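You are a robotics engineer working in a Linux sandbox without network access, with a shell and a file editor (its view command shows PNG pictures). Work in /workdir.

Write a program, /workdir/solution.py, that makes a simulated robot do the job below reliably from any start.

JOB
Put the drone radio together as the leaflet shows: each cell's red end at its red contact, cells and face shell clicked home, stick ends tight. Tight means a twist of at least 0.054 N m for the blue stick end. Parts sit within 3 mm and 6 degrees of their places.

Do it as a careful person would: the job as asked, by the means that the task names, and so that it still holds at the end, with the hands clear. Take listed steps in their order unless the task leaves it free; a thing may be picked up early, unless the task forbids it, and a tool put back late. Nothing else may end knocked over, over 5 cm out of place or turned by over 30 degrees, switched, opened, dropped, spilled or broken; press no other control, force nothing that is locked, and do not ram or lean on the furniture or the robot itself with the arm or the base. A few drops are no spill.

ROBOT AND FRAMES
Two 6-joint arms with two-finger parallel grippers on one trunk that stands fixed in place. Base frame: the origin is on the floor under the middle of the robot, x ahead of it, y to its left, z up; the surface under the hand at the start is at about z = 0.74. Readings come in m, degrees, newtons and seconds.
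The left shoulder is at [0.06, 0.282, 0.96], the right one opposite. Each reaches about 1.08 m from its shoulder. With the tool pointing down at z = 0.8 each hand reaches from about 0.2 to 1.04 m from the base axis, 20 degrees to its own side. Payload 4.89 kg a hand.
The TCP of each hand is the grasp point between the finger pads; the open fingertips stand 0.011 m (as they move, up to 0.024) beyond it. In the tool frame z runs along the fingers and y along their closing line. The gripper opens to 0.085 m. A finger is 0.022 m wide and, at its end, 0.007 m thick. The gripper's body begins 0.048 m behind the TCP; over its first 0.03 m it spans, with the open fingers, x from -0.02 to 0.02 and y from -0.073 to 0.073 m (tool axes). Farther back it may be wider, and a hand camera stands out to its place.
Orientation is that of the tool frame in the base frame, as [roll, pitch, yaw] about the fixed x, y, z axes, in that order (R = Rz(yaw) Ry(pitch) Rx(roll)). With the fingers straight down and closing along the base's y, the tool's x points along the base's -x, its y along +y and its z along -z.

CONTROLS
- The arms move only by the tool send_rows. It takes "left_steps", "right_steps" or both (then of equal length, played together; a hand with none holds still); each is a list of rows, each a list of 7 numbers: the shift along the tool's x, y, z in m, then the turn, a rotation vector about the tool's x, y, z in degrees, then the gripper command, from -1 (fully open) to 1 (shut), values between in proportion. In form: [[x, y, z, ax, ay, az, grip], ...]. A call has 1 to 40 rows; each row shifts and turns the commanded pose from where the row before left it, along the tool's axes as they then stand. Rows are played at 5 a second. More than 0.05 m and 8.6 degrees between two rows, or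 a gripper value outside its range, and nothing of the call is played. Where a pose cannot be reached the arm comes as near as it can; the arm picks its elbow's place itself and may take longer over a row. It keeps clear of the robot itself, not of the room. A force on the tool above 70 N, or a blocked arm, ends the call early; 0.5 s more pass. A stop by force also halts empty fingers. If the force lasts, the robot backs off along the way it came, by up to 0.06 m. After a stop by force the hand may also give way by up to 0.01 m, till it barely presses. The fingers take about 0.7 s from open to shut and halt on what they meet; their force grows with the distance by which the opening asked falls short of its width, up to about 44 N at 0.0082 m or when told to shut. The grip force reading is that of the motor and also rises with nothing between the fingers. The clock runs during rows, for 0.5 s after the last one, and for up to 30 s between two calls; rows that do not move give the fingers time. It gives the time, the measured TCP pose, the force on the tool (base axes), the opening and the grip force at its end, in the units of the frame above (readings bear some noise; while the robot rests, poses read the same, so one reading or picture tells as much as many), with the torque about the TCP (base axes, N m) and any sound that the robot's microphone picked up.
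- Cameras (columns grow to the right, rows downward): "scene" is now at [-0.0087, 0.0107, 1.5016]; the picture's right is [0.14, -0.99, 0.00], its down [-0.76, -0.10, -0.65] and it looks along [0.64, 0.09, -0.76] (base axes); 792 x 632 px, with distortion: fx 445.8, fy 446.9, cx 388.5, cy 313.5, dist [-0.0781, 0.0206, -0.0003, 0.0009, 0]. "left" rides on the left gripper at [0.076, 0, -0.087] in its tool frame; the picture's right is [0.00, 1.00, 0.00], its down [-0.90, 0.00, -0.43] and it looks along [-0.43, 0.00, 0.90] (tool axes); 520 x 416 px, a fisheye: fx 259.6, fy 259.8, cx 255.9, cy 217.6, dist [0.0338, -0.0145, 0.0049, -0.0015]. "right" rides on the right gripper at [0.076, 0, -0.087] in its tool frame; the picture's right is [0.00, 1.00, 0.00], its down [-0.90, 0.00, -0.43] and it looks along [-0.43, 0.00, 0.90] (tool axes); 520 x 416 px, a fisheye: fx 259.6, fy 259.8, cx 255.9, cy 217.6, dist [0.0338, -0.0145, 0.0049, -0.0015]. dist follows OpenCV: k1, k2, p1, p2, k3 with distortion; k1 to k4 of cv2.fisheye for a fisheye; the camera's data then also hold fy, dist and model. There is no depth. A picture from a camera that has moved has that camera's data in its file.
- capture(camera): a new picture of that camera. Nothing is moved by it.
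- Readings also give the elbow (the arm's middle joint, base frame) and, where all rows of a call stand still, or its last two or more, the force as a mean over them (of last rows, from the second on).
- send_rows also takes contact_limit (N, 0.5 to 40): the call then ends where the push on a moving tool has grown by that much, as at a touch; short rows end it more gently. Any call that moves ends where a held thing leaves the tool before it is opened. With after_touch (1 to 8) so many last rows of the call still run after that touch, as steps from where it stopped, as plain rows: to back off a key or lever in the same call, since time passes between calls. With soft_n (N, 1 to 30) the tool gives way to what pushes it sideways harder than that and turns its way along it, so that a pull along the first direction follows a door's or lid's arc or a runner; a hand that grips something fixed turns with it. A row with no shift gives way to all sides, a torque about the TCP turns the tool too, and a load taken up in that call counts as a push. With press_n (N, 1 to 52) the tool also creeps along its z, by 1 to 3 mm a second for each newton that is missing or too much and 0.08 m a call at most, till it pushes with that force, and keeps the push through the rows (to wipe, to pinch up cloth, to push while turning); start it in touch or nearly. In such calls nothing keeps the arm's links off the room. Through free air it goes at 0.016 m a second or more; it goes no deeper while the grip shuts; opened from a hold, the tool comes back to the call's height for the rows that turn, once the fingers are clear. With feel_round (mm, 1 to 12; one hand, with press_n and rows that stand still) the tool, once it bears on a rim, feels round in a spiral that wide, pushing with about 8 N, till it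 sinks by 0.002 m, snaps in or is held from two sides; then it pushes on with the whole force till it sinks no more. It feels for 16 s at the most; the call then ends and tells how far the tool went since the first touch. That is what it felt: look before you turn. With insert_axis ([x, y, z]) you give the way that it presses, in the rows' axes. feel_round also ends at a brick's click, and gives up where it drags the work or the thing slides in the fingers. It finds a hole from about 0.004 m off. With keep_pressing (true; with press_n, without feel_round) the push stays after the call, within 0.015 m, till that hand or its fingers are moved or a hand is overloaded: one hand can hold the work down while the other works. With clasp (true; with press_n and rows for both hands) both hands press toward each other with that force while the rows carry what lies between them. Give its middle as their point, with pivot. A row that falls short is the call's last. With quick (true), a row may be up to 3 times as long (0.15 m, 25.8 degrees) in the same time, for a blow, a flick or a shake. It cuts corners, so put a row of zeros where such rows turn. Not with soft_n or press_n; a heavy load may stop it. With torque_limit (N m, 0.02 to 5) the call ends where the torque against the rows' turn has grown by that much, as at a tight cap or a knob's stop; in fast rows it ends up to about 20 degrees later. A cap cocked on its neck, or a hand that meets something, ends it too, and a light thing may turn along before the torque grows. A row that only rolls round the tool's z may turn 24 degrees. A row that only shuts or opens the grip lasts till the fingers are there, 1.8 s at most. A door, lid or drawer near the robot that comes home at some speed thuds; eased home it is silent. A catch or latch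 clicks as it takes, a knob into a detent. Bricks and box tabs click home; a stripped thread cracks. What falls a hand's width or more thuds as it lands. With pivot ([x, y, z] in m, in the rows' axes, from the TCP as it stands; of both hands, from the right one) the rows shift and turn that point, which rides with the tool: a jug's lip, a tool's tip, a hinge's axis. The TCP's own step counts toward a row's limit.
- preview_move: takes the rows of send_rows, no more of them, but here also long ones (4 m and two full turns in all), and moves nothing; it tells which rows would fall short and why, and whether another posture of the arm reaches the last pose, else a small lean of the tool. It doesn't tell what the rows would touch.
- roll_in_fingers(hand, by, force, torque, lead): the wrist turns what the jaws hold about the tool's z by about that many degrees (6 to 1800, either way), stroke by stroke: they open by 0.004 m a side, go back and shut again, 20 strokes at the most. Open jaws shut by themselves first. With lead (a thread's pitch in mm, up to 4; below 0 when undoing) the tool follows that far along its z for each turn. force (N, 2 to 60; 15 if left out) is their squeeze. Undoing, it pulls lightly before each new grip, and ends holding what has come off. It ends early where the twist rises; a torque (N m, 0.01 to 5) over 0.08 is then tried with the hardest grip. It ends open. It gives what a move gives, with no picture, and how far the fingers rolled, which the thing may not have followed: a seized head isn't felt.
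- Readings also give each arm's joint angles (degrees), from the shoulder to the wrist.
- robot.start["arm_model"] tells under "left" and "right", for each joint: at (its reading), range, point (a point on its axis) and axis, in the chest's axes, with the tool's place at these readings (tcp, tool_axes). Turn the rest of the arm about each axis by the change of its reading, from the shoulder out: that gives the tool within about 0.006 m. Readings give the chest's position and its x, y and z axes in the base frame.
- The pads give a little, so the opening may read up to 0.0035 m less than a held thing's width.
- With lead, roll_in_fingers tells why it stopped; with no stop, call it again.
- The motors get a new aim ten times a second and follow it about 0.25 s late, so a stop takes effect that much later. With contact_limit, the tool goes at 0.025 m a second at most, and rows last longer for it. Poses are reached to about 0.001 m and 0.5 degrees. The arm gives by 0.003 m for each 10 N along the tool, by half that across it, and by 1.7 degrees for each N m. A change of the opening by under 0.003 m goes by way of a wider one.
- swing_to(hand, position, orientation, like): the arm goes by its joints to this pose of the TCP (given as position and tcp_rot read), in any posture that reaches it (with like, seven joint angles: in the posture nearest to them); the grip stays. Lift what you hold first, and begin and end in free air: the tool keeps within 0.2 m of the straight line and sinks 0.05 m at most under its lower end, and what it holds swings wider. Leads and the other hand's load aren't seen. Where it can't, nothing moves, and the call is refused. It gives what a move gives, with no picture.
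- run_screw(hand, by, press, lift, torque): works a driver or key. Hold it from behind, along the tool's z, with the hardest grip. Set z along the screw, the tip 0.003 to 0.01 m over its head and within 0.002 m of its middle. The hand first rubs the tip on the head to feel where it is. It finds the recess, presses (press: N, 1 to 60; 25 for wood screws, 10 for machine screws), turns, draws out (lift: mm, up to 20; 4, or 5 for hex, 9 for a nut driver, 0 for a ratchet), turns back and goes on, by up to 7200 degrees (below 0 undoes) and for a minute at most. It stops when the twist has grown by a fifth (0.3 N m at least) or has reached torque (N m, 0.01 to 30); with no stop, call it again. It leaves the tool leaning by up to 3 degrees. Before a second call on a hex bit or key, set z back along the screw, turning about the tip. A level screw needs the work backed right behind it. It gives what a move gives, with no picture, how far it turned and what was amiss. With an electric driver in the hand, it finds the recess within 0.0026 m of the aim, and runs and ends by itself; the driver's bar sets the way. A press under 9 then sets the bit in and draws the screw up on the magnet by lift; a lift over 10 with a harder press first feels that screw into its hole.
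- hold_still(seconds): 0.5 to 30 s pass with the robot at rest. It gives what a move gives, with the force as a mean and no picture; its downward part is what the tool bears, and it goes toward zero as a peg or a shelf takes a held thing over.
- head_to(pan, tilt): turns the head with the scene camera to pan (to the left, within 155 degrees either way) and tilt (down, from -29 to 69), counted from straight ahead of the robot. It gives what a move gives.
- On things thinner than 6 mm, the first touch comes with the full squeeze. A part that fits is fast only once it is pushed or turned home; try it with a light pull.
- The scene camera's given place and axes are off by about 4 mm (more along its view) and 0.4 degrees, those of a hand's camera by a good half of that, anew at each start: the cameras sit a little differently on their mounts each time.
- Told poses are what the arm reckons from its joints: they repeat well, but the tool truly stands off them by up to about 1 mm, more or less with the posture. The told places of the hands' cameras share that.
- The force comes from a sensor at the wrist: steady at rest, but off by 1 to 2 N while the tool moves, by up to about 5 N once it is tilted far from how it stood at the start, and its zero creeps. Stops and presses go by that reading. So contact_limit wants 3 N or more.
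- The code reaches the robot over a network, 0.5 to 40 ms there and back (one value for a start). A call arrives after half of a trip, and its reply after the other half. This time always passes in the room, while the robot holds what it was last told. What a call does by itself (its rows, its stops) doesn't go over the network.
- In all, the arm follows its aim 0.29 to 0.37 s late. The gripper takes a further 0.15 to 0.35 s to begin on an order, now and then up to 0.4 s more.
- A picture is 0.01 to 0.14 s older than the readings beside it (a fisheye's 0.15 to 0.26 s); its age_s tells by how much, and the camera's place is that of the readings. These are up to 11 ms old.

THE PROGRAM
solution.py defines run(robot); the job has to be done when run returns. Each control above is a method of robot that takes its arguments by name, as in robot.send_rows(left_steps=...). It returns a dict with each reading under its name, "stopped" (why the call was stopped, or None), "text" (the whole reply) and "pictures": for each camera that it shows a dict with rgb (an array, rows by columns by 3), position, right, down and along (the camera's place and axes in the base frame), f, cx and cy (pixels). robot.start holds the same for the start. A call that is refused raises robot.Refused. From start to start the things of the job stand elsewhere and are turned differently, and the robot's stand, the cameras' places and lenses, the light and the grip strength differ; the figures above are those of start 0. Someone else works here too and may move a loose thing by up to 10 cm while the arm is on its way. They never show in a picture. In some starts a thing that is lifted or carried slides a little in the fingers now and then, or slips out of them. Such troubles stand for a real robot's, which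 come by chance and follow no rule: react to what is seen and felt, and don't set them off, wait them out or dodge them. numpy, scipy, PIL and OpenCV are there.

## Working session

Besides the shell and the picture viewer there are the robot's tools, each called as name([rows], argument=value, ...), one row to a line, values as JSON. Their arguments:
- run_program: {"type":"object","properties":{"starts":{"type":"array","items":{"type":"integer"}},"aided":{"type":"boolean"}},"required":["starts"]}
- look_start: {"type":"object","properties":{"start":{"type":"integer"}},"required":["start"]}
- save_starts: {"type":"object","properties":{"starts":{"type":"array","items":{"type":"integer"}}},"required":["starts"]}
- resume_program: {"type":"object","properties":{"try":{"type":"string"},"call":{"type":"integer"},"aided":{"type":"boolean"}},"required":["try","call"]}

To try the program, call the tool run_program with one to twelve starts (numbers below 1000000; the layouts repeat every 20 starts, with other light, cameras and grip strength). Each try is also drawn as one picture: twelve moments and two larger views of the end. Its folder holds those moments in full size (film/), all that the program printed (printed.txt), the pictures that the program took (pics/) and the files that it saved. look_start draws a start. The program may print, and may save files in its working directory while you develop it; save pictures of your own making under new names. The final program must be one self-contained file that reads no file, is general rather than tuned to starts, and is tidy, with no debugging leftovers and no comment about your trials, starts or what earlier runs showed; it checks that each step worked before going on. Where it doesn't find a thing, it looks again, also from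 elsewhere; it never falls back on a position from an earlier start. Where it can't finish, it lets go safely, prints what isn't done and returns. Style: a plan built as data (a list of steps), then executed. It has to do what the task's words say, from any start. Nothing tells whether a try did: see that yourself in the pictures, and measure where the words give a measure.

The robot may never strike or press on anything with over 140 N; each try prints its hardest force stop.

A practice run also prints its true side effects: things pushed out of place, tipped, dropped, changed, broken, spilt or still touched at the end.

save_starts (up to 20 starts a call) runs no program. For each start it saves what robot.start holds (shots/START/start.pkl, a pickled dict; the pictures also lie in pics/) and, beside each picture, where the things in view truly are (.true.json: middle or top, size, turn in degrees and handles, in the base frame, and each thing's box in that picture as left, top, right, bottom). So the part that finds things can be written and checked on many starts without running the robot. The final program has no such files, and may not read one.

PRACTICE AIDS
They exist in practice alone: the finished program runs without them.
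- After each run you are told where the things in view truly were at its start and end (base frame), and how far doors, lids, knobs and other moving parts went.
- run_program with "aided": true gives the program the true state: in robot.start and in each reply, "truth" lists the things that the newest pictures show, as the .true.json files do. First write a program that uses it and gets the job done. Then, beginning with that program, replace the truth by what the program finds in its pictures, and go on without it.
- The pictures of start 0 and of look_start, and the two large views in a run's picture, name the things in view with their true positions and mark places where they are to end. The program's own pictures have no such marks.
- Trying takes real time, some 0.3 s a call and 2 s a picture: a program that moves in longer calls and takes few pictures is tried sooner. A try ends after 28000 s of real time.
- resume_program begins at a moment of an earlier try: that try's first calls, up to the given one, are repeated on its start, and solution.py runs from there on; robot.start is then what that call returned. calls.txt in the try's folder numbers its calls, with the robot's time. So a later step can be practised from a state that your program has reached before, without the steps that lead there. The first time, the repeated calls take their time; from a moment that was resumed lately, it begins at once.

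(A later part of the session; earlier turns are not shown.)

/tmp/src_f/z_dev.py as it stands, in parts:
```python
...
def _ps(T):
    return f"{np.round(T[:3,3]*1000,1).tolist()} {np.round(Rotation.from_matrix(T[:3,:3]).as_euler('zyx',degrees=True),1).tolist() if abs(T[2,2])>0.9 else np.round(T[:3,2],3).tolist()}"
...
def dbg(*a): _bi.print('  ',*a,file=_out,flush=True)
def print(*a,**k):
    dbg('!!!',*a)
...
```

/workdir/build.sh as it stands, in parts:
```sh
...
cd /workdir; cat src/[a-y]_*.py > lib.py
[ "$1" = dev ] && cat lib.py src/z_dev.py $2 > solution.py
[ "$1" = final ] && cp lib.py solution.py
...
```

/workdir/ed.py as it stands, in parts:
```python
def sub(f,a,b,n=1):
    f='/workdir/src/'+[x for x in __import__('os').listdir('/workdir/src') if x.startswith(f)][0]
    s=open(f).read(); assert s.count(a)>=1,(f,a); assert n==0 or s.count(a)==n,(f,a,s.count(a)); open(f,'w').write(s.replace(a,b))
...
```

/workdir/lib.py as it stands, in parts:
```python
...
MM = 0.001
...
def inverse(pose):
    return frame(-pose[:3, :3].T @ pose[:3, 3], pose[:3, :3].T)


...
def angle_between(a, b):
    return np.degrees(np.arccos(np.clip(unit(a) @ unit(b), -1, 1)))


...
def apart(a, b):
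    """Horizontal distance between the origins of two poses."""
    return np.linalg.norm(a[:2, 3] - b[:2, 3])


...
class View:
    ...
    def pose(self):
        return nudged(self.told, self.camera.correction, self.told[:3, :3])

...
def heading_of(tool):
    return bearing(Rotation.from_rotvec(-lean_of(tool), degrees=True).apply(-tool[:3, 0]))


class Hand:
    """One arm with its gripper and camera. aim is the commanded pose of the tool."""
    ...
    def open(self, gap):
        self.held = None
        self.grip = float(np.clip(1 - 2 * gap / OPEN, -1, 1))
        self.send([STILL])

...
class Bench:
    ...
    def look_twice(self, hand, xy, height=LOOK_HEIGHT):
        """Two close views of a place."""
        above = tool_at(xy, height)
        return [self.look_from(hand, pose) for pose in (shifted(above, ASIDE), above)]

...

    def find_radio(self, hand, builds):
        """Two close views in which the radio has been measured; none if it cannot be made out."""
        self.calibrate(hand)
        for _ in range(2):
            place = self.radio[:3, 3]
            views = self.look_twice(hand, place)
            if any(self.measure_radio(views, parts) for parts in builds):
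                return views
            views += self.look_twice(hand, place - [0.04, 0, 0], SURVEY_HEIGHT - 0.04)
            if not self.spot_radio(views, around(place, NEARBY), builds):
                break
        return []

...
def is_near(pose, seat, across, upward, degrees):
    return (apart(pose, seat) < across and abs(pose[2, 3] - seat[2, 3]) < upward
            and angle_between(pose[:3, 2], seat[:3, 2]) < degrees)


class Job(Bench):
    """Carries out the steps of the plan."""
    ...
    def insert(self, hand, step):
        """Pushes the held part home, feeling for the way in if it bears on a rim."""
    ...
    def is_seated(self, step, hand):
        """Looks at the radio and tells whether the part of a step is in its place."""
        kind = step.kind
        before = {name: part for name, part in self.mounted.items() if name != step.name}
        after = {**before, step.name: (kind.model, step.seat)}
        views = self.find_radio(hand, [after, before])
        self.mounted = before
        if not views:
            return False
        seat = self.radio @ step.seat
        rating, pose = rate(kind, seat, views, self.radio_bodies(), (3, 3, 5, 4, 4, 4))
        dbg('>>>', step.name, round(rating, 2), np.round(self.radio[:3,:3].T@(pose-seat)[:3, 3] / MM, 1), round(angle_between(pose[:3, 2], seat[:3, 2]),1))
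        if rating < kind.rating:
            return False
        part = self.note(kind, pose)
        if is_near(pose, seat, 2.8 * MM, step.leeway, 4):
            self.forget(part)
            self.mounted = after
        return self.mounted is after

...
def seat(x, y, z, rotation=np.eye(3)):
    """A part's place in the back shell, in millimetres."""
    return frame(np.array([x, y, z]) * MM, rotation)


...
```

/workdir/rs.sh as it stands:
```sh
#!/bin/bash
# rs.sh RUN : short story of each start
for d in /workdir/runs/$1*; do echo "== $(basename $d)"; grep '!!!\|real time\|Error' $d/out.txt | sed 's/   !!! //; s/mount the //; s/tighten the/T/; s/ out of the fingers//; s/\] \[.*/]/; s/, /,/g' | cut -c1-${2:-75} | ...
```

run_program(starts=[232,233,234,235,236,237,238,239,225,226,227,228], aided=true)

```text
start 232: the program ran to its end; ended at 641 s after 251 calls; force stops 0; side effects: none; picture: runs/029_start232/film.png
truly, at the start (base frame, m): radio back shell middle [0.688, 0.125, 0.751], turned 72.0 degrees; stick gimbal middle [0.519, -0.011, 0.762], turned 122.0 degrees; stick gimbal middle [0.771, -0.072, 0.762], turned -138.0 degrees; lithium cell middle [0.553, 0.364, 0.749], turned -139.0 degrees; lithium cell middle [0.541, 0.115, 0.757], turned -89.0 degrees; radio face shell middle [0.707, 0.434, 0.757], turned 42.0 degrees; blue stick end middle [0.587, -0.046, 0.749], turned 122.0 degrees; blue stick end middle [0.729, -0.011, 0.749], turned -78.0 degrees; green plug middle [0.51, -0.18, 0.746], turned 180.0 degrees; blue plug middle [0.565, -0.217, 0.746], turned 180.0 degrees; red plug middle [0.62, -0.172, 0.746], turned 180.0 degrees; yellow plug middle [0.675, -0.23, 0.746], turned 180.0 degrees; peg block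 middle [0.67, -0.035, 0.747], turned -90.0 degrees; purple spacer middle [0.638, 0.611, 0.763], turned -90.0 degrees; purple spacer middle [0.688, 0.611, 0.763], turned -90.0 degrees; purple spacer middle [0.588, 0.611, 0.763], turned -90.0 degrees
truly, at the end (base frame, m): radio back shell middle [0.688, 0.125, 0.751], turned 72.0 degrees; stick gimbal middle [0.692, 0.174, 0.766], turned 71.0 degrees; stick gimbal middle [0.663, 0.082, 0.766], turned 161.0 degrees; radio face shell middle [0.698, 0.121, 0.771], turned 73.0 degrees; blue stick end middle [0.663, 0.082, 0.79], turned 123.0 degrees; blue stick end middle [0.692, 0.174, 0.79], turned -81.0 degrees; purple spacer middle [0.588, 0.611, 0.763], turned -90.0 degrees; brass thumb nut middle [0.588, 0.659, 0.753], turned -90.0 degrees; purple spacer middle [0.638, 0.611, 0.763], turned -90.0 degrees

start 233: the program ran to its end; ended at 688 s after 272 calls; force stops 0; side effects: none; picture: runs/029_start233/film.png
truly, at the start (base frame, m): radio back shell middle [0.67, 0.183, 0.751], turned -80.0 degrees; stick gimbal middle [0.51, -0.017, 0.762], turned 2.0 degrees; stick gimbal middle [0.667, 0.025, 0.762], turned 47.0 degrees; lithium cell middle [0.502, 0.202, 0.751], turned -14.0 degrees; lithium cell middle [0.519, 0.063, 0.749], turned 178.0 degrees; radio face shell middle [0.652, 0.36, 0.757], turned -3.0 degrees; blue stick end middle [0.623, -0.122, 0.749], turned -74.0 degrees; blue stick end middle [0.779, 0.029, 0.749], turned -69.0 degrees; green plug middle [0.51, -0.18, 0.746], turned 180.0 degrees; red plug middle [0.62, -0.172, 0.746], turned 180.0 degrees; blue plug middle [0.565, -0.217, 0.746], turned 180.0 degrees; peg block middle [0.67, -0.035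, 0.747], turned -90.0 degrees; cell rest middle [0.533, 0.182, 0.749], turned -86.0 degrees; yellow plug middle [0.675, -0.23, 0.746], turned 180.0 degrees; purple spacer middle [0.588, 0.611, 0.763], turned -90.0 degrees; purple spacer middle [0.638, 0.611, 0.763], turned -90.0 degrees
truly, at the end (base frame, m): radio back shell middle [0.671, 0.183, 0.751], turned -80.0 degrees; stick gimbal middle [0.69, 0.137, 0.766], turned 9.0 degrees; stick gimbal middle [0.674, 0.232, 0.766], turned 99.0 degrees; radio face shell middle [0.661, 0.181, 0.771], turned -80.0 degrees; blue stick end middle [0.674, 0.232, 0.79], turned -79.0 degrees; blue stick end middle [0.69, 0.137, 0.79], turned -74.0 degrees; purple spacer middle [0.588, 0.611, 0.763], turned -90.0 degrees; brass thumb nut middle [0.588, 0.659, 0.753], turned -90.0 degrees; purple spacer middle [0.638, 0.611, 0.763], turned -90.0 degrees

start 234: the program ran to its end; ended at 647 s after 252 calls; force stops 0; side effects: none; picture: runs/029_start234/film.png
truly, at the start (base frame, m): radio back shell middle [0.589, 0.148, 0.751], turned -90.0 degrees; stick gimbal middle [0.433, 0.018, 0.762], turned -57.0 degrees; stick gimbal middle [0.474, 0.359, 0.762], turned -109.0 degrees; lithium cell middle [0.468, 0.242, 0.752], turned 161.0 degrees; lithium cell middle [0.367, 0.102, 0.749], turned 77.0 degrees; radio face shell middle [0.597, 0.356, 0.757], turned -96.0 degrees; blue stick end middle [0.462, -0.054, 0.749], turned -144.0 degrees; blue stick end middle [0.658, -0.014, 0.749], turned 164.0 degrees; peg block middle [0.57, -0.035, 0.747], turned -90.0 degrees; red plug middle [0.52, -0.172, 0.746], turned 180.0 degrees; yellow plug middle [0.575, -0.23, 0.746], turned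 180.0 degrees; blue plug middle [0.465, -0.217, 0.746], turned 180.0 degrees; purple spacer middle [0.488, 0.611, 0.763], turned -90.0 degrees; green plug middle [0.41, -0.18, 0.746], turned 180.0 degrees; purple spacer middle [0.538, 0.611, 0.763], turned -90.0 degrees; purple spacer middle [0.588, 0.611, 0.763], turned -90.0 degrees
truly, at the end (base frame, m): radio back shell middle [0.588, 0.148, 0.751], turned -91.0 degrees; stick gimbal middle [0.599, 0.099, 0.766], turned -92.0 degrees; stick gimbal middle [0.6, 0.195, 0.766], turned -92.0 degrees; radio face shell middle [0.578, 0.148, 0.771], turned -91.0 degrees; blue stick end middle [0.6, 0.195, 0.79], turned -145.0 degrees; blue stick end middle [0.599, 0.099, 0.79], turned 165.0 degrees; purple spacer middle [0.488, 0.611, 0.763], turned -90.0 degrees; purple spacer middle [0.538, 0.611, 0.763], turned -90.0 degrees; brass thumb nut middle [0.488, 0.659, 0.753], turned -90.0 degrees; brass thumb nut middle [0.538, 0.659, 0.753], turned -90.0 degrees; purple spacer middle [0.588, 0.611, 0.763], turned -90.0 degrees; orange motor arm middle [0.483, 0.774, 0.757], turned -90.0 degrees; brass thumb nut middle [0.588, 0.659, 0.753], turned -90.0 degrees; peg board middle [0.588, 0.635, 0.747], turned -90.0 degrees; purple spacer middle [0.638, 0.611, 0.763], turned -90.0 degrees; silver motor arm middle [0.548, 0.774, 0.757], turned -90.0 degrees

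start 235: the program ran to its end; ended at 703 s after 269 calls; force stops 0; side effects: none; picture: runs/029_start235/film.png
truly, at the start (base frame, m): radio back shell middle [0.578, 0.048, 0.751], turned -96.0 degrees; stick gimbal middle [0.451, -0.117, 0.762], turned -179.0 degrees; stick gimbal middle [0.472, -0.193, 0.762], turned -151.0 degrees; lithium cell middle [0.417, 0.111, 0.751], turned -137.0 degrees; lithium cell middle [0.385, -0.011, 0.749], turned -132.0 degrees; radio face shell middle [0.547, 0.318, 0.757], turned -59.0 degrees; blue stick end middle [0.537, -0.125, 0.749], turned -45.0 degrees; blue stick end middle [0.642, -0.081, 0.759], turned -37.0 degrees; radio leaflet middle [0.828, 0.138, 0.873], turned -93.0 degrees; wiring chart middle [0.89, -0.5, 0.923], turned -90.0 degrees; yellow plug middle [0.575, -0.33, 0.746], turned -180.0 degrees; cell rest middle [0.45, 0.08, 0.749], turned -88.0 degrees; red plug middle [0.52, -0.272, 0.746], turned -180.0 degrees; blue plug middle [0.465, -0.317, 0.746], turned -180.0 degrees; purple spacer middle [0.638, 0.511, 0.763], turned -90.0 degrees; purple spacer middle [0.588, 0.511, 0.763], turned -90.0 degrees
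truly, at the end (base frame, m): radio back shell middle [0.579, 0.047, 0.751], turned -97.0 degrees; stick gimbal middle [0.597, 0.093, 0.766], turned 171.0 degrees; stick gimbal middle [0.584, -0.002, 0.766], turned 172.0 degrees; radio face shell middle [0.569, 0.049, 0.771], turned -97.0 degrees; blue stick end middle [0.597, 0.093, 0.79], turned -49.0 degrees; blue stick end middle [0.584, -0.002, 0.79], turned -52.0 degrees; purple spacer middle [0.488, 0.511, 0.763], turned -90.0 degrees; brass thumb nut middle [0.488, 0.559, 0.753], turned -90.0 degrees; purple spacer middle [0.538, 0.511, 0.763], turned -90.0 degrees; brass thumb nut middle [0.538, 0.559, 0.753], turned -90.0 degrees; orange motor arm middle [0.483, 0.674, 0.757], turned -90.0 degrees; purple spacer middle [0.588, 0.511, 0.763], turned -90.0 degrees; brass thumb nut middle [0.588, 0.559, 0.753], turned -90.0 degrees; silver motor arm middle [0.548, 0.674, 0.757], turned -90.0 degrees; blue plug middle [0.465, -0.317, 0.746], turned -180.0 degrees; peg board middle [0.588, 0.535, 0.747], turned -90.0 degrees

start 236: the program ran to its end; ended at 732 s after 284 calls; force stops 0; side effects: none; picture: runs/029_start236/film.png
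truly, at the start (base frame, m): radio back shell middle [0.674, 0.152, 0.751], turned 104.0 degrees; stick gimbal middle [0.464, -0.047, 0.762], turned -87.0 degrees; stick gimbal middle [0.65, -0.004, 0.762], turned -152.0 degrees; lithium cell middle [0.464, 0.16, 0.752], turned -180.0 degrees; lithium cell middle [0.55, -0.003, 0.749], turned -73.0 degrees; radio face shell middle [0.642, 0.399, 0.757], turned -65.0 degrees; blue stick end middle [0.689, -0.181, 0.749], turned 162.0 degrees; blue stick end middle [0.727, -0.048, 0.749], turned -63.0 degrees; red plug middle [0.57, -0.222, 0.746], turned 180.0 degrees; yellow plug middle [0.625, -0.28, 0.746], turned 180.0 degrees; blue plug middle [0.515, -0.267, 0.746], turned 180.0 degrees; peg block middle [0.62, -0.085, 0.747], turned -90.0 degrees; green plug middle [0.46, -0.23, 0.746], turned 180.0 degrees; cell rest middle [0.482, 0.11, 0.749], turned -91.0 degrees; radio leaflet middle [0.894, 0.182, 0.873], turned -89.0 degrees; purple spacer middle [0.588, 0.561, 0.763], turned -90.0 degrees
truly, at the end (base frame, m): radio back shell middle [0.677, 0.15, 0.751], turned 104.0 degrees; stick gimbal middle [0.678, 0.101, 0.766], turned -77.0 degrees; stick gimbal middle [0.654, 0.194, 0.766], turned -166.0 degrees; radio face shell middle [0.687, 0.153, 0.771], turned 105.0 degrees; blue stick end middle [0.678, 0.101, 0.79], turned 164.0 degrees; blue stick end middle [0.654, 0.194, 0.79], turned -65.0 degrees; purple spacer middle [0.538, 0.561, 0.763], turned -90.0 degrees; brass thumb nut middle [0.538, 0.609, 0.753], turned -90.0 degrees; purple spacer middle [0.588, 0.561, 0.763], turned -90.0 degrees; brass thumb nut middle [0.588, 0.609, 0.753], turned -90.0 degrees; orange motor arm middle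 [0.533, 0.724, 0.757], turned -90.0 degrees; purple spacer middle [0.638, 0.561, 0.763], turned -90.0 degrees; brass thumb nut middle [0.638, 0.609, 0.753], turned -90.0 degrees; peg board middle [0.638, 0.585, 0.747], turned -90.0 degrees

start 237: the program ran to its end; ended at 659 s after 249 calls; force stops 0; side effects: none; picture: runs/029_start237/film.png
truly, at the start (base frame, m): radio back shell middle [0.63, 0.142, 0.751], turned -135.0 degrees; stick gimbal middle [0.746, -0.109, 0.762], turned 50.0 degrees; stick gimbal middle [0.526, -0.14, 0.762], turned 113.0 degrees; lithium cell middle [0.46, 0.281, 0.749], turned -129.0 degrees; lithium cell middle [0.472, 0.059, 0.757], turned -85.0 degrees; radio face shell middle [0.615, 0.34, 0.757], turned 4.0 degrees; blue stick end middle [0.607, -0.006, 0.749], turned 125.0 degrees; blue stick end middle [0.703, -0.018, 0.749], turned 143.0 degrees; radio leaflet middle [0.91, 0.187, 0.873], turned -96.0 degrees; yellow plug middle [0.625, -0.28, 0.746], turned 180.0 degrees; red plug middle [0.57, -0.222, 0.746], turned 180.0 degrees; purple spacer middle [0.688, 0.561, 0.763], turned -90.0 degrees; peg block middle [0.62, -0.085, 0.747], turned -90.0 degrees; purple spacer middle [0.638, 0.561, 0.763], turned -90.0 degrees; blue plug middle [0.515, -0.267, 0.746], turned 180.0 degrees; purple spacer middle [0.588, 0.561, 0.763], turned -90.0 degrees
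truly, at the end (base frame, m): radio back shell middle [0.633, 0.14, 0.751], turned -136.0 degrees; stick gimbal middle [0.675, 0.165, 0.766], turned 133.0 degrees; stick gimbal middle [0.606, 0.099, 0.766], turned 133.0 degrees; radio face shell middle [0.625, 0.148, 0.771], turned -136.0 degrees; blue stick end middle [0.606, 0.099, 0.79], turned 126.0 degrees; blue stick end middle [0.675, 0.165, 0.79], turned 144.0 degrees; purple spacer middle [0.538, 0.561, 0.763], turned -90.0 degrees; brass thumb nut middle [0.538, 0.609, 0.753], turned -90.0 degrees; purple spacer middle [0.588, 0.561, 0.763], turned -90.0 degrees; brass thumb nut middle [0.588, 0.609, 0.753], turned -90.0 degrees; orange motor arm middle [0.533, 0.724, 0.757], turned -90.0 degrees; purple spacer middle [0.638, 0.561, 0.763], turned -90.0 degrees; brass thumb nut middle [0.638, 0.609, 0.753], turned -90.0 degrees; peg board middle [0.638, 0.585, 0.747], turned -90.0 degrees

start 238: the program ran to its end; ended at 715 s after 263 calls; force stops 0; side effects: none; picture: runs/029_start238/film.png
truly, at the start (base frame, m): radio back shell middle [0.751, 0.07, 0.751], turned -91.0 degrees; stick gimbal middle [0.597, -0.121, 0.762], turned -118.0 degrees; stick gimbal middle [0.828, -0.099, 0.762], turned 6.0 degrees; lithium cell middle [0.578, 0.207, 0.749], turned 163.0 degrees; lithium cell middle [0.616, -0.016, 0.749], turned 109.0 degrees; radio face shell middle [0.684, 0.281, 0.757], turned -8.0 degrees; blue stick end middle [0.665, -0.088, 0.749], turned -134.0 degrees; blue stick end middle [0.728, -0.184, 0.749], turned 19.0 degrees; yellow plug middle [0.725, -0.33, 0.746], turned -180.0 degrees; red plug middle [0.67, -0.272, 0.746], turned -180.0 degrees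; blue plug middle [0.615, -0.317, 0.746], turned -180.0 degrees; cell rest middle [0.552, 0.051, 0.749], turned -82.0 degrees; green plug middle [0.56, -0.28, 0.746], turned -180.0 degrees; peg block middle [0.72, -0.135, 0.747], turned -90.0 degrees; purple spacer middle [0.638, 0.511, 0.763], turned -90.0 degrees; purple spacer middle [0.688, 0.511, 0.763], turned -90.0 degrees
truly, at the end (base frame, m): radio back shell middle [0.751, 0.068, 0.751], turned -92.0 degrees; stick gimbal middle [0.761, 0.02, 0.766], turned -93.0 degrees; stick gimbal middle [0.765, 0.116, 0.766], turned -3.0 degrees; radio face shell middle [0.741, 0.069, 0.771], turned -92.0 degrees; blue stick end middle [0.761, 0.02, 0.79], turned -134.0 degrees; blue stick end middle [0.765, 0.116, 0.79], turned 18.0 degrees; purple spacer middle [0.638, 0.511, 0.763], turned -90.0 degrees; brass thumb nut middle [0.638, 0.559, 0.753], turned -90.0 degrees

start 239: the program ran to its end; ended at 805 s after 322 calls; force stops 0; side effects: none; picture: runs/029_start239/film.png
truly, at the start (base frame, m): radio back shell middle [0.622, 0.12, 0.751], turned -83.0 degrees; stick gimbal middle [0.426, 0.009, 0.762], turned -49.0 degrees; stick gimbal middle [0.54, -0.149, 0.762], turned 156.0 degrees; lithium cell middle [0.449, 0.301, 0.751], turned 30.0 degrees; lithium cell middle [0.467, 0.189, 0.757], turned -64.0 degrees; radio face shell middle [0.599, 0.334, 0.757], turned -90.0 degrees; blue stick end middle [0.406, -0.097, 0.749], turned -109.0 degrees; blue stick end middle [0.709, -0.145, 0.749], turned -5.0 degrees; red plug middle [0.52, -0.222, 0.746], turned 180.0 degrees; cell rest middle [0.444, 0.235, 0.749], turned -64.0 degrees; blue plug middle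 [0.465, -0.267, 0.746], turned 180.0 degrees; yellow plug middle [0.575, -0.28, 0.746], turned 180.0 degrees; green plug middle [0.41, -0.23, 0.746], turned 180.0 degrees; peg block middle [0.57, -0.085, 0.747], turned -90.0 degrees; purple spacer middle [0.538, 0.561, 0.763], turned -90.0 degrees; radio leaflet middle [0.83, 0.139, 0.873], turned -89.0 degrees
truly, at the end (base frame, m): radio back shell middle [0.622, 0.119, 0.751], turned -81.0 degrees; stick gimbal middle [0.626, 0.168, 0.766], turned -83.0 degrees; stick gimbal middle [0.64, 0.073, 0.766], turned -172.0 degrees; radio face shell middle [0.611, 0.117, 0.771], turned -82.0 degrees; blue stick end middle [0.626, 0.168, 0.79], turned -126.0 degrees; blue stick end middle [0.64, 0.073, 0.79], turned -9.0 degrees; purple spacer middle [0.488, 0.561, 0.763], turned -90.0 degrees; brass thumb nut middle [0.488, 0.609, 0.753], turned -90.0 degrees; purple spacer middle [0.538, 0.561, 0.763], turned -90.0 degrees; brass thumb nut middle [0.538, 0.609, 0.753], turned -90.0 degrees; orange motor arm middle [0.483, 0.724, 0.757], turned -90.0 degrees; purple spacer middle [0.588, 0.561, 0.763], turned -90.0 degrees; brass thumb nut middle [0.588, 0.609, 0.753], turned -90.0 degrees; peg board middle [0.588, 0.585, 0.747], turned -90.0 degrees; silver motor arm middle [0.548, 0.724, 0.757], turned -90.0 degrees; purple spacer middle [0.638, 0.561, 0.763], turned -90.0 degrees

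start 225: the program ran to its end; ended at 747 s after 307 calls; force stops 0; side effects: none; picture: runs/029_start225/film.png
truly, at the start (base frame, m): radio back shell middle [0.624, 0.055, 0.751], turned -117.0 degrees; stick gimbal middle [0.694, -0.179, 0.762], turned -12.0 degrees; stick gimbal middle [0.476, -0.161, 0.762], turned 177.0 degrees; lithium cell middle [0.412, 0.26, 0.749], turned 176.0 degrees; lithium cell middle [0.466, -0.059, 0.749], turned -57.0 degrees; radio face shell middle [0.578, 0.359, 0.757], turned 101.0 degrees; blue stick end middle [0.589, -0.154, 0.759], turned 63.0 degrees; blue stick end middle [0.674, -0.125, 0.749], turned 30.0 degrees; blue plug middle [0.465, -0.317, 0.746], turned 180.0 degrees; red plug middle [0.52, -0.272, 0.746], turned 180.0 degrees; yellow plug middle [0.575, -0.33, 0.746], turned 180.0 degrees; radio leaflet middle [0.865, 0.072, 0.873], turned -85.0 degrees; green plug middle [0.41, -0.28, 0.746], turned 180.0 degrees; peg block middle [0.554, -0.148, 0.747], turned -83.0 degrees; cell rest middle [0.435, 0.08, 0.749], turned -90.0 degrees; purple spacer middle [0.638, 0.511, 0.763], turned -90.0 degrees
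truly, at the end (base frame, m): radio back shell middle [0.625, 0.055, 0.751], turned -117.0 degrees; stick gimbal middle [0.657, 0.092, 0.766], turned -28.0 degrees; stick gimbal middle [0.614, 0.007, 0.766], turned 152.0 degrees; radio face shell middle [0.616, 0.059, 0.771], turned -117.0 degrees; blue stick end middle [0.657, 0.092, 0.79], turned 70.0 degrees; blue stick end middle [0.614, 0.007, 0.79], turned 5.0 degrees; purple spacer middle [0.488, 0.511, 0.763], turned -90.0 degrees; brass thumb nut middle [0.488, 0.559, 0.753], turned -90.0 degrees; purple spacer middle [0.538, 0.511, 0.763], turned -90.0 degrees; brass thumb nut middle [0.538, 0.559, 0.753], turned -90.0 degrees; orange motor arm middle [0.483, 0.674, 0.757], turned -90.0 degrees; purple spacer middle [0.588, 0.511, 0.763], turned -90.0 degrees; brass thumb nut middle [0.588, 0.559, 0.753], turned -90.0 degrees; blue plug middle [0.465, -0.317, 0.746], turned 180.0 degrees; silver motor arm middle [0.548, 0.674, 0.757], turned -90.0 degrees; peg board middle [0.588, 0.535, 0.747], turned -90.0 degrees

start 226: the program ran to its end; ended at 690 s after 265 calls; force stops 0; side effects: none; picture: runs/029_start226/film.png
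truly, at the start (base frame, m): radio back shell middle [0.729, 0.092, 0.751], turned 8.0 degrees; stick gimbal middle [0.547, -0.089, 0.762], turned -13.0 degrees; stick gimbal middle [0.759, -0.032, 0.762], turned -179.0 degrees; lithium cell middle [0.561, 0.2, 0.749], turned -48.0 degrees; lithium cell middle [0.548, -0.008, 0.757], turned -90.0 degrees; radio face shell middle [0.748, 0.368, 0.757], turned 76.0 degrees; blue stick end middle [0.647, -0.058, 0.749], turned -101.0 degrees; blue stick end middle [0.617, -0.136, 0.749], turned -79.0 degrees; red plug middle [0.67, -0.272, 0.746], turned 180.0 degrees; peg block middle [0.72, -0.135, 0.747], turned -90.0 degrees; green plug middle [0.56, -0.28, 0.746], turned 180.0 degrees; blue plug middle [0.615, -0.317, 0.746], turned 180.0 degrees; yellow plug middle [0.725, -0.33, 0.746], turned 180.0 degrees; cell rest middle [0.547, 0.044, 0.749], turned -90.0 degrees; purple spacer middle [0.638, 0.511, 0.763], turned -90.0 degrees; purple spacer middle [0.688, 0.511, 0.763], turned -90.0 degrees
truly, at the end (base frame, m): radio back shell middle [0.734, 0.091, 0.751], turned 8.0 degrees; stick gimbal middle [0.684, 0.096, 0.766], turned 7.0 degrees; stick gimbal middle [0.779, 0.109, 0.766], turned -173.0 degrees; radio face shell middle [0.735, 0.081, 0.771], turned 8.0 degrees; blue stick end middle [0.779, 0.109, 0.79], turned -107.0 degrees; blue stick end middle [0.684, 0.096, 0.79], turned -67.0 degrees; purple spacer middle [0.638, 0.511, 0.763], turned -90.0 degrees; brass thumb nut middle [0.638, 0.559, 0.753], turned -90.0 degrees

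start 227: the program ran to its end; ended at 682 s after 272 calls; force stops 0; side effects: none; picture: runs/029_start227/film.png
truly, at the start (base frame, m): radio back shell middle [0.579, 0.168, 0.751], turned -94.0 degrees; stick gimbal middle [0.425, -0.01, 0.762], turned -31.0 degrees; stick gimbal middle [0.42, -0.157, 0.762], turned 13.0 degrees; lithium cell middle [0.423, 0.291, 0.749], turned -89.0 degrees; lithium cell middle [0.414, 0.066, 0.751], turned -177.0 degrees; radio face shell middle [0.599, 0.419, 0.757], turned 79.0 degrees; blue stick end middle [0.537, 0.051, 0.749], turned -145.0 degrees; blue stick end middle [0.538, -0.045, 0.749], turned 34.0 degrees; peg block middle [0.57, -0.085, 0.747], turned -90.0 degrees; red plug middle [0.52, -0.222, 0.746], turned 180.0 degrees; yellow plug middle [0.575, -0.28, 0.746], turned 180.0 degrees; blue plug middle [0.465, -0.267, 0.746], turned 180.0 degrees; green plug middle [0.41, -0.23, 0.746], turned 180.0 degrees; radio leaflet middle [0.83, 0.102, 0.873], turned -90.0 degrees; cell rest middle [0.455, 0.125, 0.749], turned -93.0 degrees; purple spacer middle [0.638, 0.561, 0.763], turned -90.0 degrees
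truly, at the end (base frame, m): radio back shell middle [0.579, 0.168, 0.751], turned -95.0 degrees; stick gimbal middle [0.594, 0.215, 0.766], turned -6.0 degrees; stick gimbal middle [0.586, 0.119, 0.766], turned -6.0 degrees; radio face shell middle [0.568, 0.169, 0.771], turned -95.0 degrees; blue stick end middle [0.586, 0.119, 0.79], turned -146.0 degrees; blue stick end middle [0.594, 0.215, 0.79], turned 34.0 degrees; purple spacer middle [0.488, 0.561, 0.763], turned -90.0 degrees; brass thumb nut middle [0.488, 0.609, 0.753], turned -90.0 degrees; purple spacer middle [0.538, 0.561, 0.763], turned -90.0 degrees; brass thumb nut middle [0.538, 0.609, 0.753], turned -90.0 degrees; orange motor arm middle [0.483, 0.724, 0.757], turned -90.0 degrees; purple spacer middle [0.588, 0.561, 0.763], turned -90.0 degrees; brass thumb nut middle [0.588, 0.609, 0.753], turned -90.0 degrees; peg board middle [0.588, 0.585, 0.747], turned -90.0 degrees; silver motor arm middle [0.548, 0.724, 0.757], turned -90.0 degrees; purple spacer middle [0.638, 0.561, 0.763], turned -90.0 degrees

start 228: the program ran to its end; ended at 702 s after 289 calls; force stops 0; side effects: none; picture: runs/029_start228/film.png
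truly, at the start (base frame, m): radio back shell middle [0.612, 0.104, 0.751], turned -85.0 degrees; stick gimbal middle [0.612, -0.203, 0.762], turned -30.0 degrees; stick gimbal middle [0.506, -0.195, 0.762], turned -74.0 degrees; lithium cell middle [0.455, 0.085, 0.757], turned 72.0 degrees; lithium cell middle [0.46, -0.038, 0.749], turned 79.0 degrees; radio face shell middle [0.542, 0.372, 0.757], turned -122.0 degrees; blue stick end middle [0.641, -0.055, 0.749], turned -178.0 degrees; blue stick end middle [0.584, -0.088, 0.749], turned 169.0 degrees; red plug middle [0.52, -0.272, 0.746], turned 180.0 degrees; peg block middle [0.57, -0.135, 0.747], turned -90.0 degrees; yellow plug middle [0.575, -0.33, 0.746], turned 180.0 degrees; blue plug middle [0.465, -0.317, 0.746], turned 180.0 degrees; green plug middle [0.41, -0.28, 0.746], turned 180.0 degrees; radio leaflet middle [0.843, 0.081, 0.873], turned -102.0 degrees; cell rest middle [0.439, 0.036, 0.749], turned -108.0 degrees; purple spacer middle [0.588, 0.511, 0.763], turned -90.0 degrees
truly, at the end (base frame, m): radio back shell middle [0.611, 0.104, 0.751], turned -85.0 degrees; stick gimbal middle [0.618, 0.153, 0.766], turned 4.0 degrees; stick gimbal middle [0.627, 0.057, 0.766], turned -86.0 degrees; radio face shell middle [0.6, 0.103, 0.771], turned -85.0 degrees; blue stick end middle [0.627, 0.057, 0.79], turned -170.0 degrees; blue stick end middle [0.618, 0.153, 0.79], turned 173.0 degrees; purple spacer middle [0.488, 0.511, 0.763], turned -90.0 degrees; brass thumb nut middle [0.488, 0.559, 0.753], turned -90.0 degrees; purple spacer middle [0.538, 0.511, 0.763], turned -90.0 degrees; brass thumb nut middle [0.538, 0.559, 0.753], turned -90.0 degrees; orange motor arm middle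 [0.483, 0.674, 0.757], turned -90.0 degrees; purple spacer middle [0.588, 0.511, 0.763], turned -90.0 degrees; brass thumb nut middle [0.588, 0.559, 0.753], turned -90.0 degrees; silver motor arm middle [0.548, 0.674, 0.757], turned -90.0 degrees; blue plug middle [0.465, -0.317, 0.746], turned 180.0 degrees; peg board middle [0.588, 0.535, 0.747], turned -90.0 degrees
```

```bash
cd /workdir; ./rs.sh 029 | grep -v '^==' | sed 's/The radio is together.|//; s/real time.*//' | grep .; cat > /tmp/mg.py <<'E'
import re,sys,glob,numpy as np,collections
S=collections.defaultdict(list)
for d in sorted(sum([glob.glob(f'/workdir/runs/{p}*') for p in sys.argv[1:]],[])):
    k=None
    for l in open(d+'/out.txt'):
        n=d[-3:]
        if m:=re.match(r'   sight (cell|gimbal|face shell|stick end) 2  ([\d.]+)',l): S['sight '+m[1]].append((float(m[2]),n)); k=m[1]
        elif m:=re.match(r'   held ([\d.]+)',l): S['held '+str(k)].append((float(m[1]),n))
        elif m:=re.match(r'   >>> (?:\w+ )?(cell|gimbal|shell|stick end) ([\d.]+) \[(.*)\] ([\d.]+)',l):
            if float(m[2])>0.3:
                v=np.array(m[3].split(),float); S['seat '+m[1]].append((float(m[2]),n)); S['-lat '+m[1]].append((-round(np.hypot(*v[:2]),1),n)); S['-dz '+m[1]].append((-abs(v[2]),n)); S['-tilt '+m[1]].append((-float(m[4]),n))
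        elif m:=re.match(r'   fit (calibrate|measure_radio) back (\d).* q([\d.]+)',l): S[m[1]+m[2]].append((float(m[3]),n))
for k in sorted(S): v=sorted(S[k]); print(k,len(v),'med',v[len(v)//2][0],' '.join(f'{a}@{b}' for a,b in v[:6]))
E
python /tmp/mg.py 026 029
```

```text
right cell: the cell slipped|left cell: the cell has been moved|face shell: the face shell slipped|
left stick end: the stick end has been moved|
left cell: the fingers missed the cell|
left cell: the cell has been moved|left cell: the cell slipped|
right cell: the cell slipped|
face shell: the face shell slipped|
right cell: the fingers met something|right cell: the cell has to be taken afresh|
left cell: the cell slipped|
left cell: the cell slipped|left cell: the cell has to be taken afresh|left cell: it is not home|
-dz cell 52 med -0.6 -6.8@239 -6.4@239 -3.7@206 -3.6@206 -1.9@207 -1.7@226
-dz gimbal 49 med -0.4 -1.8@208 -1.7@211 -1.2@226 -1.1@207 -1.0@239 -0.9@205
-dz shell 25 med -0.2 -3.4@225 -0.5@202 -0.5@205 -0.5@206 -0.5@237 -0.4@203
-dz stick end 96 med -0.4 -1.7@200 -1.3@206 -1.3@209 -1.3@226 -1.2@206 -1.2@211
-lat cell 52 med -0.3 -1.1@232 -1.1@234 -0.9@208 -0.9@227 -0.9@239 -0.8@204
-lat gimbal 49 med -0.4 -2.0@211 -1.7@208 -1.3@226 -1.0@239 -0.9@235 -0.9@236
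-lat shell 25 med -0.1 -4.6@225 -0.3@205 -0.2@202 -0.2@203 -0.2@206 -0.2@237
-lat stick end 96 med -0.3 -2.0@209 -1.9@211 -1.7@206 -1.3@211 -1.1@226 -1.1@234
-tilt cell 52 med -0.9 -6.6@206 -5.2@206 -3.2@204 -2.4@232 -2.0@208 -1.7@234
-tilt gimbal 49 med -0.3 -1.2@206 -1.1@208 -1.1@211 -0.9@226 -0.8@236 -0.7@225
-tilt shell 25 med -0.1 -4.1@225 -0.3@206 -0.3@211 -0.3@232 -0.3@234 -0.3@237
-tilt stick end 96 med -1.2 -3.3@237 -3.1@210 -2.8@206 -2.7@200 -2.6@211 -2.5@201
calibrate4 29 med 0.9 0.8@237 0.82@200 0.85@203 0.85@204 0.85@206 0.87@211
held cell 99 med 0.8 0.61@227 0.64@227 0.65@234 0.66@203 0.67@234 0.68@203
held face shell 48 med 0.67 0.5@227 0.56@237 0.57@202 0.58@236 0.59@203 0.6@205
held gimbal 96 med 0.71 0.48@202 0.53@200 0.53@211 0.57@234 0.59@234 0.6@208
held stick end 96 med 0.94 0.67@227 0.69@206 0.69@238 0.73@227 0.77@205 0.77@234
measure_radio1 316 med 0.9 0.46@236 0.56@203 0.57@236 0.58@206 0.59@203 0.62@236
measure_radio2 242 med 0.96 0.19@235 0.32@204 0.46@235 0.51@225 0.65@200 0.69@203
seat cell 52 med 0.88 0.74@237 0.75@206 0.75@232 0.75@234 0.76@211 0.78@200
seat gimbal 49 med 0.89 0.47@234 0.76@210 0.76@227 0.76@238 0.79@201 0.79@207
seat shell 25 med 0.8 0.6@226 0.63@211 0.65@206 0.71@238 0.74@237 0.75@203
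seat stick end 96 med 0.98 0.82@211 0.87@205 0.9@208 0.9@227 0.9@237 0.91@205
sight cell 72 med 0.87 0.51@225 0.72@227 0.77@209 0.79@227 0.79@227 0.8@204
sight face shell 28 med 0.73 0.1@225 0.12@235 0.58@209 0.66@227 0.7@235 0.71@201
sight gimbal 52 med 0.73 0.01@209 0.63@204 0.64@237 0.66@206 0.66@234 0.67@208
sight stick end 50 med 0.9 0.82@209 0.83@211 0.84@226 0.84@227 0.84@234 0.85@227
```

```bash
cd /workdir && for d in runs/026* runs/029* runs/028* runs/027*; do echo -n "${d: -3}: "; grep '>>>' $d/out.txt | grep 'gimbal\|stick' | awk '{ if ($(NF-5)+0>0.3 || 1) print }' | sed 's/.*\(gimbal\|end\) \([0-9.]*\) \[\(.*\)\].*/\1 \2 \3/' | awk '$2>0.4{printf "%s(%s,%s,%s) ", substr($1,1,1),$3,$4,$5}'; echo; done | awk '{m=0; s=$0; gsub(/[ge()]/," ",s); gsub(/,/," ",s); n=split(s,a," "); for(i=2;i<=n;i++){v=a[i]<0?-a[i]:a[i]; if(v>m)m=v}; if(m>1.15) print}' | cut -c1-200
```

```text
200: g(-0.3,0.7,-0.7) g(-0.3,0.3,0.1) e(-0.3,0.1,-0.4) e(-0.,-0.1,-0.1) e(0.5,-0.1,0.4) e(-0.9,0.1,-1.7) 
206: g(-0.2,-0.2,0.2) g(-0.7,-0.3,0.8) e(-1.7,-0.1,1.3) e(-0.7,-0.1,-0.3) e(0.4,-0.1,-0.4) e(0.4,0.4,-1.2) 
208: g(0.2,-0.6,0.7) g(0.7,-1.6,1.8) e(0.2,0.3,-0.5) e(-0.2,0.,-0.8) e(0.3,-0.4,0.) e(0.,-0.7,-0.2) 
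209: g(0.1,0.5,-0.2) g(-0.1,0.3,-0.3) e(-0.2,-0.1,-0.5) e(-0.1,-0.2,-1.) e(-0.,-0.1,-0.3) e(0.8,-1.8,1.3) 
211: g(-2.,-0.2,1.7) g(-0.2,-0.2,0.) g(0.,-0.3,-0.1) e(-1.3,-0.1,1.1) e(-1.9,-0.,0.8) e(0.4,-0.2,-1.2) e(0.2,0.1,-0.8) 
226: g(-1.3,-0.1,1.2) g(-0.2,-0.1,0.) e(-1.1,0.1,0.8) e(-0.8,0.,-0.1) e(0.4,-0.5,-1.1) e(0.2,-0.3,-1.3) 
228: g(0.1,-0.2,0.4) g(0.4,0.1,0.1) e(-0.4,-0.3,-0.6) e(-0.2,-0.1,-0.4) e(0.3,-0.9,1.2) e(0.1,-0.8,0.5) 
232: g(-0.4,0.4,0.2) g(0.2,0.,0.) e(-0.1,0.,0.2) e(0.3,-0.4,-1.2) e(-0.2,0.2,-0.6) e(0.2,0.1,-0.5) 
234: g(0.,0.,0.4) g(0.3,-0.2,-0.2) e(0.,-0.2,0.3) e(0.1,-0.3,-0.9) e(0.3,-1.1,0.9) e(0.2,0.1,-1.2) 
137: g(1.3,-1.,1.1) g(0.1,-0.2,-0.) e(-0.,-0.1,-0.8) e(-0.1,0.4,-1.) e(0.1,-0.2,0.) e(0.4,-0.4,-0.2) 
217: g(0.2,0.2,0.3) g(0.1,-0.1,0.3) e(-0.3,-0.1,0.2) e(-0.,-0.2,-0.3) e(0.3,-0.3,0.4) e(1.1,-1.2,1.) 
223: g(0.3,-0.5,0.8) g(11.8,0.3,5.) g(-0.2,-0.1,0.7) e(-0.7,-0.7,0.1) e(-0.4,-0.1,-0.3) e(0.4,0.2,-0.1) e(0.1,-0.4,-0.3) 
224: g(0.2,-0.5,0.6) g(-0.2,-0.4,0.5) e(-0.2,0.5,0.1) e(-0.1,0.4,-0.8) e(-0.2,-0.1,-0.2) e(0.,0.3,-1.2) 
213: g(-0.7,-1.1,1.2) g(-7.4,-0.4,4.7) g(-7.2,-1.1,5.4) g(-7.,-0.7,5.) g(-7.1,-0.,4.5) g(-7.1,0.,4.6) g(0.4,-0.8,1.1) 
214: g(0.2,0.,0.2) g(-0.1,1.3,-1.) e(-0.3,-0.,0.) e(-0.1,-0.2,-0.4) e(0.,-0.6,0.1) e(0.2,-0.6,0.2) 
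216: g(-0.1,-0.1,0.1) g(0.5,0.1,0.7) e(-0.1,-0.,0.1) e(0.1,-0.3,-1.3) e(0.1,0.,-0.1) e(-0.,0.2,-0.4) 
218: g(-0.2,-0.,0.4) g(0.4,-1.,1.2) e(-0.6,0.,0.4) e(-0.2,-0.3,-0.2) e(0.3,-1.1,0.8) e(-0.1,0.,-0.5) 
```

```bash
cd /workdir && cat > /tmp/e5.py <<'E'
import sys,re; sys.path.insert(0,'/workdir')
from ed import *
s=open('src/g_job.py').read(); s=re.sub(r'^ *dbg\(.*\n','',s,flags=re.M); open('src/g_job.py','w').write(s)
sub('g_','''    return (apart(pose, seat) < across and abs(pose[2, 3] - seat[2, 3]) < upward
''','''    return (apart(pose, seat) < across and pose[2, 3] - seat[2, 3] < upward
''')
sub('g_','step.leeway, 4):','step.leeway, 6):')
sub('g_','self.find_radio(hand, [after, before])','self.find_radio(hand, [after, before], step.seat)')
sub('f_','''    def find_radio(self, hand, builds):
        """Two close views in which the radio has been measured; none if it cannot be made out."""''','''    def find_radio(self, hand, builds, seat):
        """Two close views of a seat in which the radio has been measured; none if it is lost."""''')
sub('f_','''            place = self.radio[:3, 3]
            views = self.look_twice(hand, place)
            if any''','''            place = self.radio[:3, 3]
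            views = self.look_twice(hand, (self.radio @ seat)[:3, 3])
            if any''')
open('src/z_dev.py','a').write('''_rate=rate
def rate(kind,pose,views,*a,**k):
    r,p=_rate(kind,pose,views,*a,**k); fr=_sys._getframe(1); L=fr.f_locals; who=fr.f_code.co_name
    if who=='is_seated': dbg('>>>',L['step'].name,round(r,2),np.round(L['self'].radio[:3,:3].T@(p-pose)[:3,3]/MM,1),round(angle_between(p[:3,2],pose[:3,2]),1))
    if who=='weigh_up' and (r>1.2*kind.rating or L['down']==L['across']==L['tilt']==0): dbg('held',round(r,2),_ps(inverse(L['hand'].pose)@p@inverse(L['in_tool'])))
    return r,p
_cg=Job.choose_grasp
def wrapped(self,*a):
    b=_cg(self,*a); dbg('grasp',_ps(b.tool),'h%.0f'%heading_of(b.tool),np.round(np.array(b[1:])/MM,1)); return b
Job.choose_grasp=wrapped
_op=Hand.open
def wrapped(self,gap):
    fr=_sys._getframe(1)
    if fr.f_code.co_name=='bears_twist': dbg('twists',round(fr.f_locals['zero'],3),np.round(fr.f_locals['twists'][2:],3))
    _op(self,gap)
Hand.open=wrapped
''')
E
python /tmp/e5.py && ./build.sh dev && python -c "import solution" && awk 'length>100' lib.py | wc -l; awk 'length>110' lib.py; python - <<'E'
import ast,re,collections
s=open('/workdir/lib.py').read(); t=ast.parse(s)
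names=[n.name for n in ast.walk(t) if isinstance(n,(ast.FunctionDef,ast.ClassDef))]+[x.id for n in t.body if isinstance(n,ast.Assign) for g in n.targets for x in ast.walk(g) if isinstance(x,ast.Name)]+[x.attr for x in ast.walk(t) if isinstance(x,ast.Attribute) and isinstance(x.ctx,ast.Store)]
print([n for n in set(names) if len(re.findall(r'\b'+n+r'\b',s))<2])
st=collections.Counter(x.attr for x in ast.walk(t) if isinstance(x,ast.Attribute) and isinstance(x.ctx,ast.Load))
print([x.attr for x in ast.walk(t) if isinstance(x,ast.Attribute) and isinstance(x.ctx,ast.Store) and not st[x.attr]])
E
```

```text
52
        grid = grid_about(middle[:2], [int((kind.model.radius + margin) / self.step)] * 2, self.step, middle[2])
               headings(30, 90) + headings(45, 25) + headings(45, 140), ON_TABLE, rating=0.38, spins=QUARTERS, jaws=QUARTERS,
            for place, aside in itertools.product((0, 12, -12, 24, -24) if crosswise else (0,), (0, 4, -4, 8, -8)):
        turning = abs(self.winding(goal) - self.winding(self.aim)) + angle_between(self.aim[:3, 2], goal[:3, 2])
            if hand.reaches(tool) and clearance(self.bodies(), np.linspace(eye, middle, 40)[:-3]).min() > 6 * MM:
                          for guess in (part.pose, *guesses_after_fall(kind, below, views[::-1], self.bodies()))]
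            handy = hand.reaches(tool) and 0.3 < hand.posture(tool_at(tool[:3, 3], LOOK_HEIGHT)).stretch < 0.68
['run']
['force']
```

```bash
cd /workdir && for f in src/[a-g]_*.py; do awk -v f=${f:4:2} 'length>100{print f NR": "$0}' $f; done
```

```text
b_61:             for one, other in itertools.product((1, -1), (1, -1) if solid.half[2] > 0.3 * MM else (1,)):
b_106:         reach = np.where(self.round, np.hypot(halves[:, 0], halves[:, 1]) + halves[:, 2], halves.sum(1))
b_179:         solids += [rod(BLACK, x * side, y, 3.9, 20, 21.4) for x, y in ((42, -28), (42, -43), (58, -35))]
c_239:     return Edges(points, normals, pixels + offset[:, None] * normals, ramp(merit[pick], 3, 12), lead)
c_244:     return np.sum((view.project(apply(motion, edges.points), camera) - edges.found) * edges.normals, 1)
c_298:         grid = grid_about(middle[:2], [int((kind.model.radius + margin) / self.step)] * 2, self.step, middle[2])
c_300:         self.rays, self.seen, self.maps = unit(points - self.eye), view.sees(points), view.shades(points)
c_304:         """The overlap, from 0 to 1, of the part's shades in the picture with where a pose puts them.
c_328:         return np.mean(scores) * (ramp(news / area, 0.02, 0.2) / (1 + 10 * stray / area) if fallen else 1)
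d_36: FACE = Kind('face shell', FACE_SHELL, (WHITE, BLACK), 3 * MM, 3, 20 * MM, headings(10), [], ON_TABLE,
d_44:                headings(30, 90) + headings(45, 25) + headings(45, 140), ON_TABLE, rating=0.38, spins=QUARTERS, jaws=QUARTERS,
d_77:     """The likeliest poses of a part that the first view shows, at any height and in any attitude."""
d_92:     pose = max((shifted(pose, sight * rise / sight[2]) for rise in np.arange(-4, 42, 4) * MM), key=merit)
d_98:     return [pose, *poses[:3]] + [other for _, other in sorted(climbed, key=lambda pair: -pair[0])[:4]]
d_108:         rest = [view for view in views if view is not first and view.sees(middle_of(kind, pose)[None])[0]]
d_119:     """Those (rating, pose) pairs, best first, that lie neither in a known body nor in a better one."""
d_185:         tilt = np.degrees(np.arctan2(np.cross(top, down) @ line, -down @ top)) * (abs(top @ line) < 0.7)
d_193:             for place, aside in itertools.product((0, 12, -12, 24, -24) if crosswise else (0,), (0, 4, -4, 8, -8)):
d_204:         return seat @ inverse(frame(in_tool[:3, 3], np.column_stack([down, np.cross(along, down), along])))
e_22:     return Rotation.from_rotvec(lean, degrees=True).as_matrix() @ turn('xyz', (180, 0, 180 + heading))
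e_54:         self.stopped = reply.get('stopped') or ('out of reach' in reply.get('text', '') and 'out of reach')
e_63:         if self.held and ('left the tool' in (self.stopped or '') or self.gap < 0.6 * width_of(self.held)):
e_82:         swing = bearing(wrist) + np.degrees(np.arcsin(np.clip(offset / np.hypot(*wrist[:2]), -1, 1)))
e_94:         """The heading of a pose of the tool, as the wrist comes to it from the middle of its range."""
e_103:         count = int(max(np.linalg.norm(shift) / step, (abs(last - first) + np.linalg.norm(lean)) / 8)) + 1
e_112:             self.aim = self.aim @ frame(row[:3], Rotation.from_rotvec(row[3:], degrees=True).as_matrix())
e_132:         turning = abs(self.winding(goal) - self.winding(self.aim)) + angle_between(self.aim[:3, 2], goal[:3, 2])
e_135:             inside = [shifted(pose, [min(0, frontier - pose[0, 3]), 0, 0]) for pose in (first, last)]
f_105:                 found = sightings(kind, views, WORK_AREA, self.bodies(), fallen, 10) if count else []
f_131:         points = (points + np.array([[[x, y, 0]] for x in (-MM, MM) for y in (-MM, MM)])).reshape(-1, 3)
f_140:         """Searches an area for the radio, in any of its possible builds. Tells whether it is there."""
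f_195:             tool = frame(middle, tool_rotation(heading) @ turn('y', lean)) @ frame([back, 0, -0.095])
f_197:             if hand.reaches(tool) and clearance(self.bodies(), np.linspace(eye, middle, 40)[:-3]).min() > 6 * MM:
f_205:             pose, freedom = frame(middle_of(ENDS, pose) - rotation @ STICK_END.middle, rotation), ENDS.freedom
f_222:                           for guess in (part.pose, *guesses_after_fall(kind, below, views[::-1], self.bodies()))]
g_43:         """The first of the steps. Of twins the farther seat comes first: it is then not in the way."""
g_47:         return max(twins, key=lambda step: sum(apart(self.radio @ step.seat, pose) for pose in poses))
g_93:             price += far_back * max(0, -tool[0, 2]) * 20 + (0.2 + far_back) * (heading_of(tool) / 90) ** 2
g_94:             if price > lowest or not (hand.reaches(tool) and hand.reaches(shifted(tool, UP * 0.08))):
g_97:             price += (heading_of(setting(held, seat)) / 90) ** 2 if self.suits(hand, held, seat) else 5
g_117:         gaps = [min(np.linalg.norm(fingertips(grasp) - pair, axis=1).max() for pair in (tips, tips[::-1]))
g_160:             slide = pinch @ frame(np.array([across, 0, down]) * MM, turn('y', tilt)) @ inverse(pinch)
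g_162:                                   (2, 0.5, 2, 0.5, 4, 0.5), hand.pose[:3, :3]), key=lambda pair: pair[0])
g_194:             low = np.unique(np.round(offsets[offsets[:, 2] + rise < 0.045, :2] / MAP_STEP), axis=0) * MAP_STEP
g_198:             rated += [(merit[i], frame(places[i] + UP * rise, rotation)) for i in np.argsort(-merit)[:300]]
g_201:             handy = hand.reaches(tool) and 0.3 < hand.posture(tool_at(tool[:3, 3], LOOK_HEIGHT)).stretch < 0.68
g_210:         if self.attempt and self.radio is not None and self.is_seated(step, self.hand_for(self.radio)):
g_235:         self.take_stock(hand, self.look_from(hand, at_height(tool, over + hand.overhang()), over), True)
g_239:         self.take_stock(hand, self.look_from(hand, tool, self.carrying_height(hand, tool)), not hides_radio)
g_308:         """Turns a stick end on in small steps, with the hardest grip, and tells whether it is tight.
g_331:     Step(Job.mount, 'right cell', CELLS, seat(40, -31, 17, turn('y', 90)), 2 * MM, 18 * MM, 12, True),
g_332:     Step(Job.mount, 'left cell', CELLS, seat(-40, -31, 17, turn('y', 90)), 2 * MM, 18 * MM, 12, True),
```

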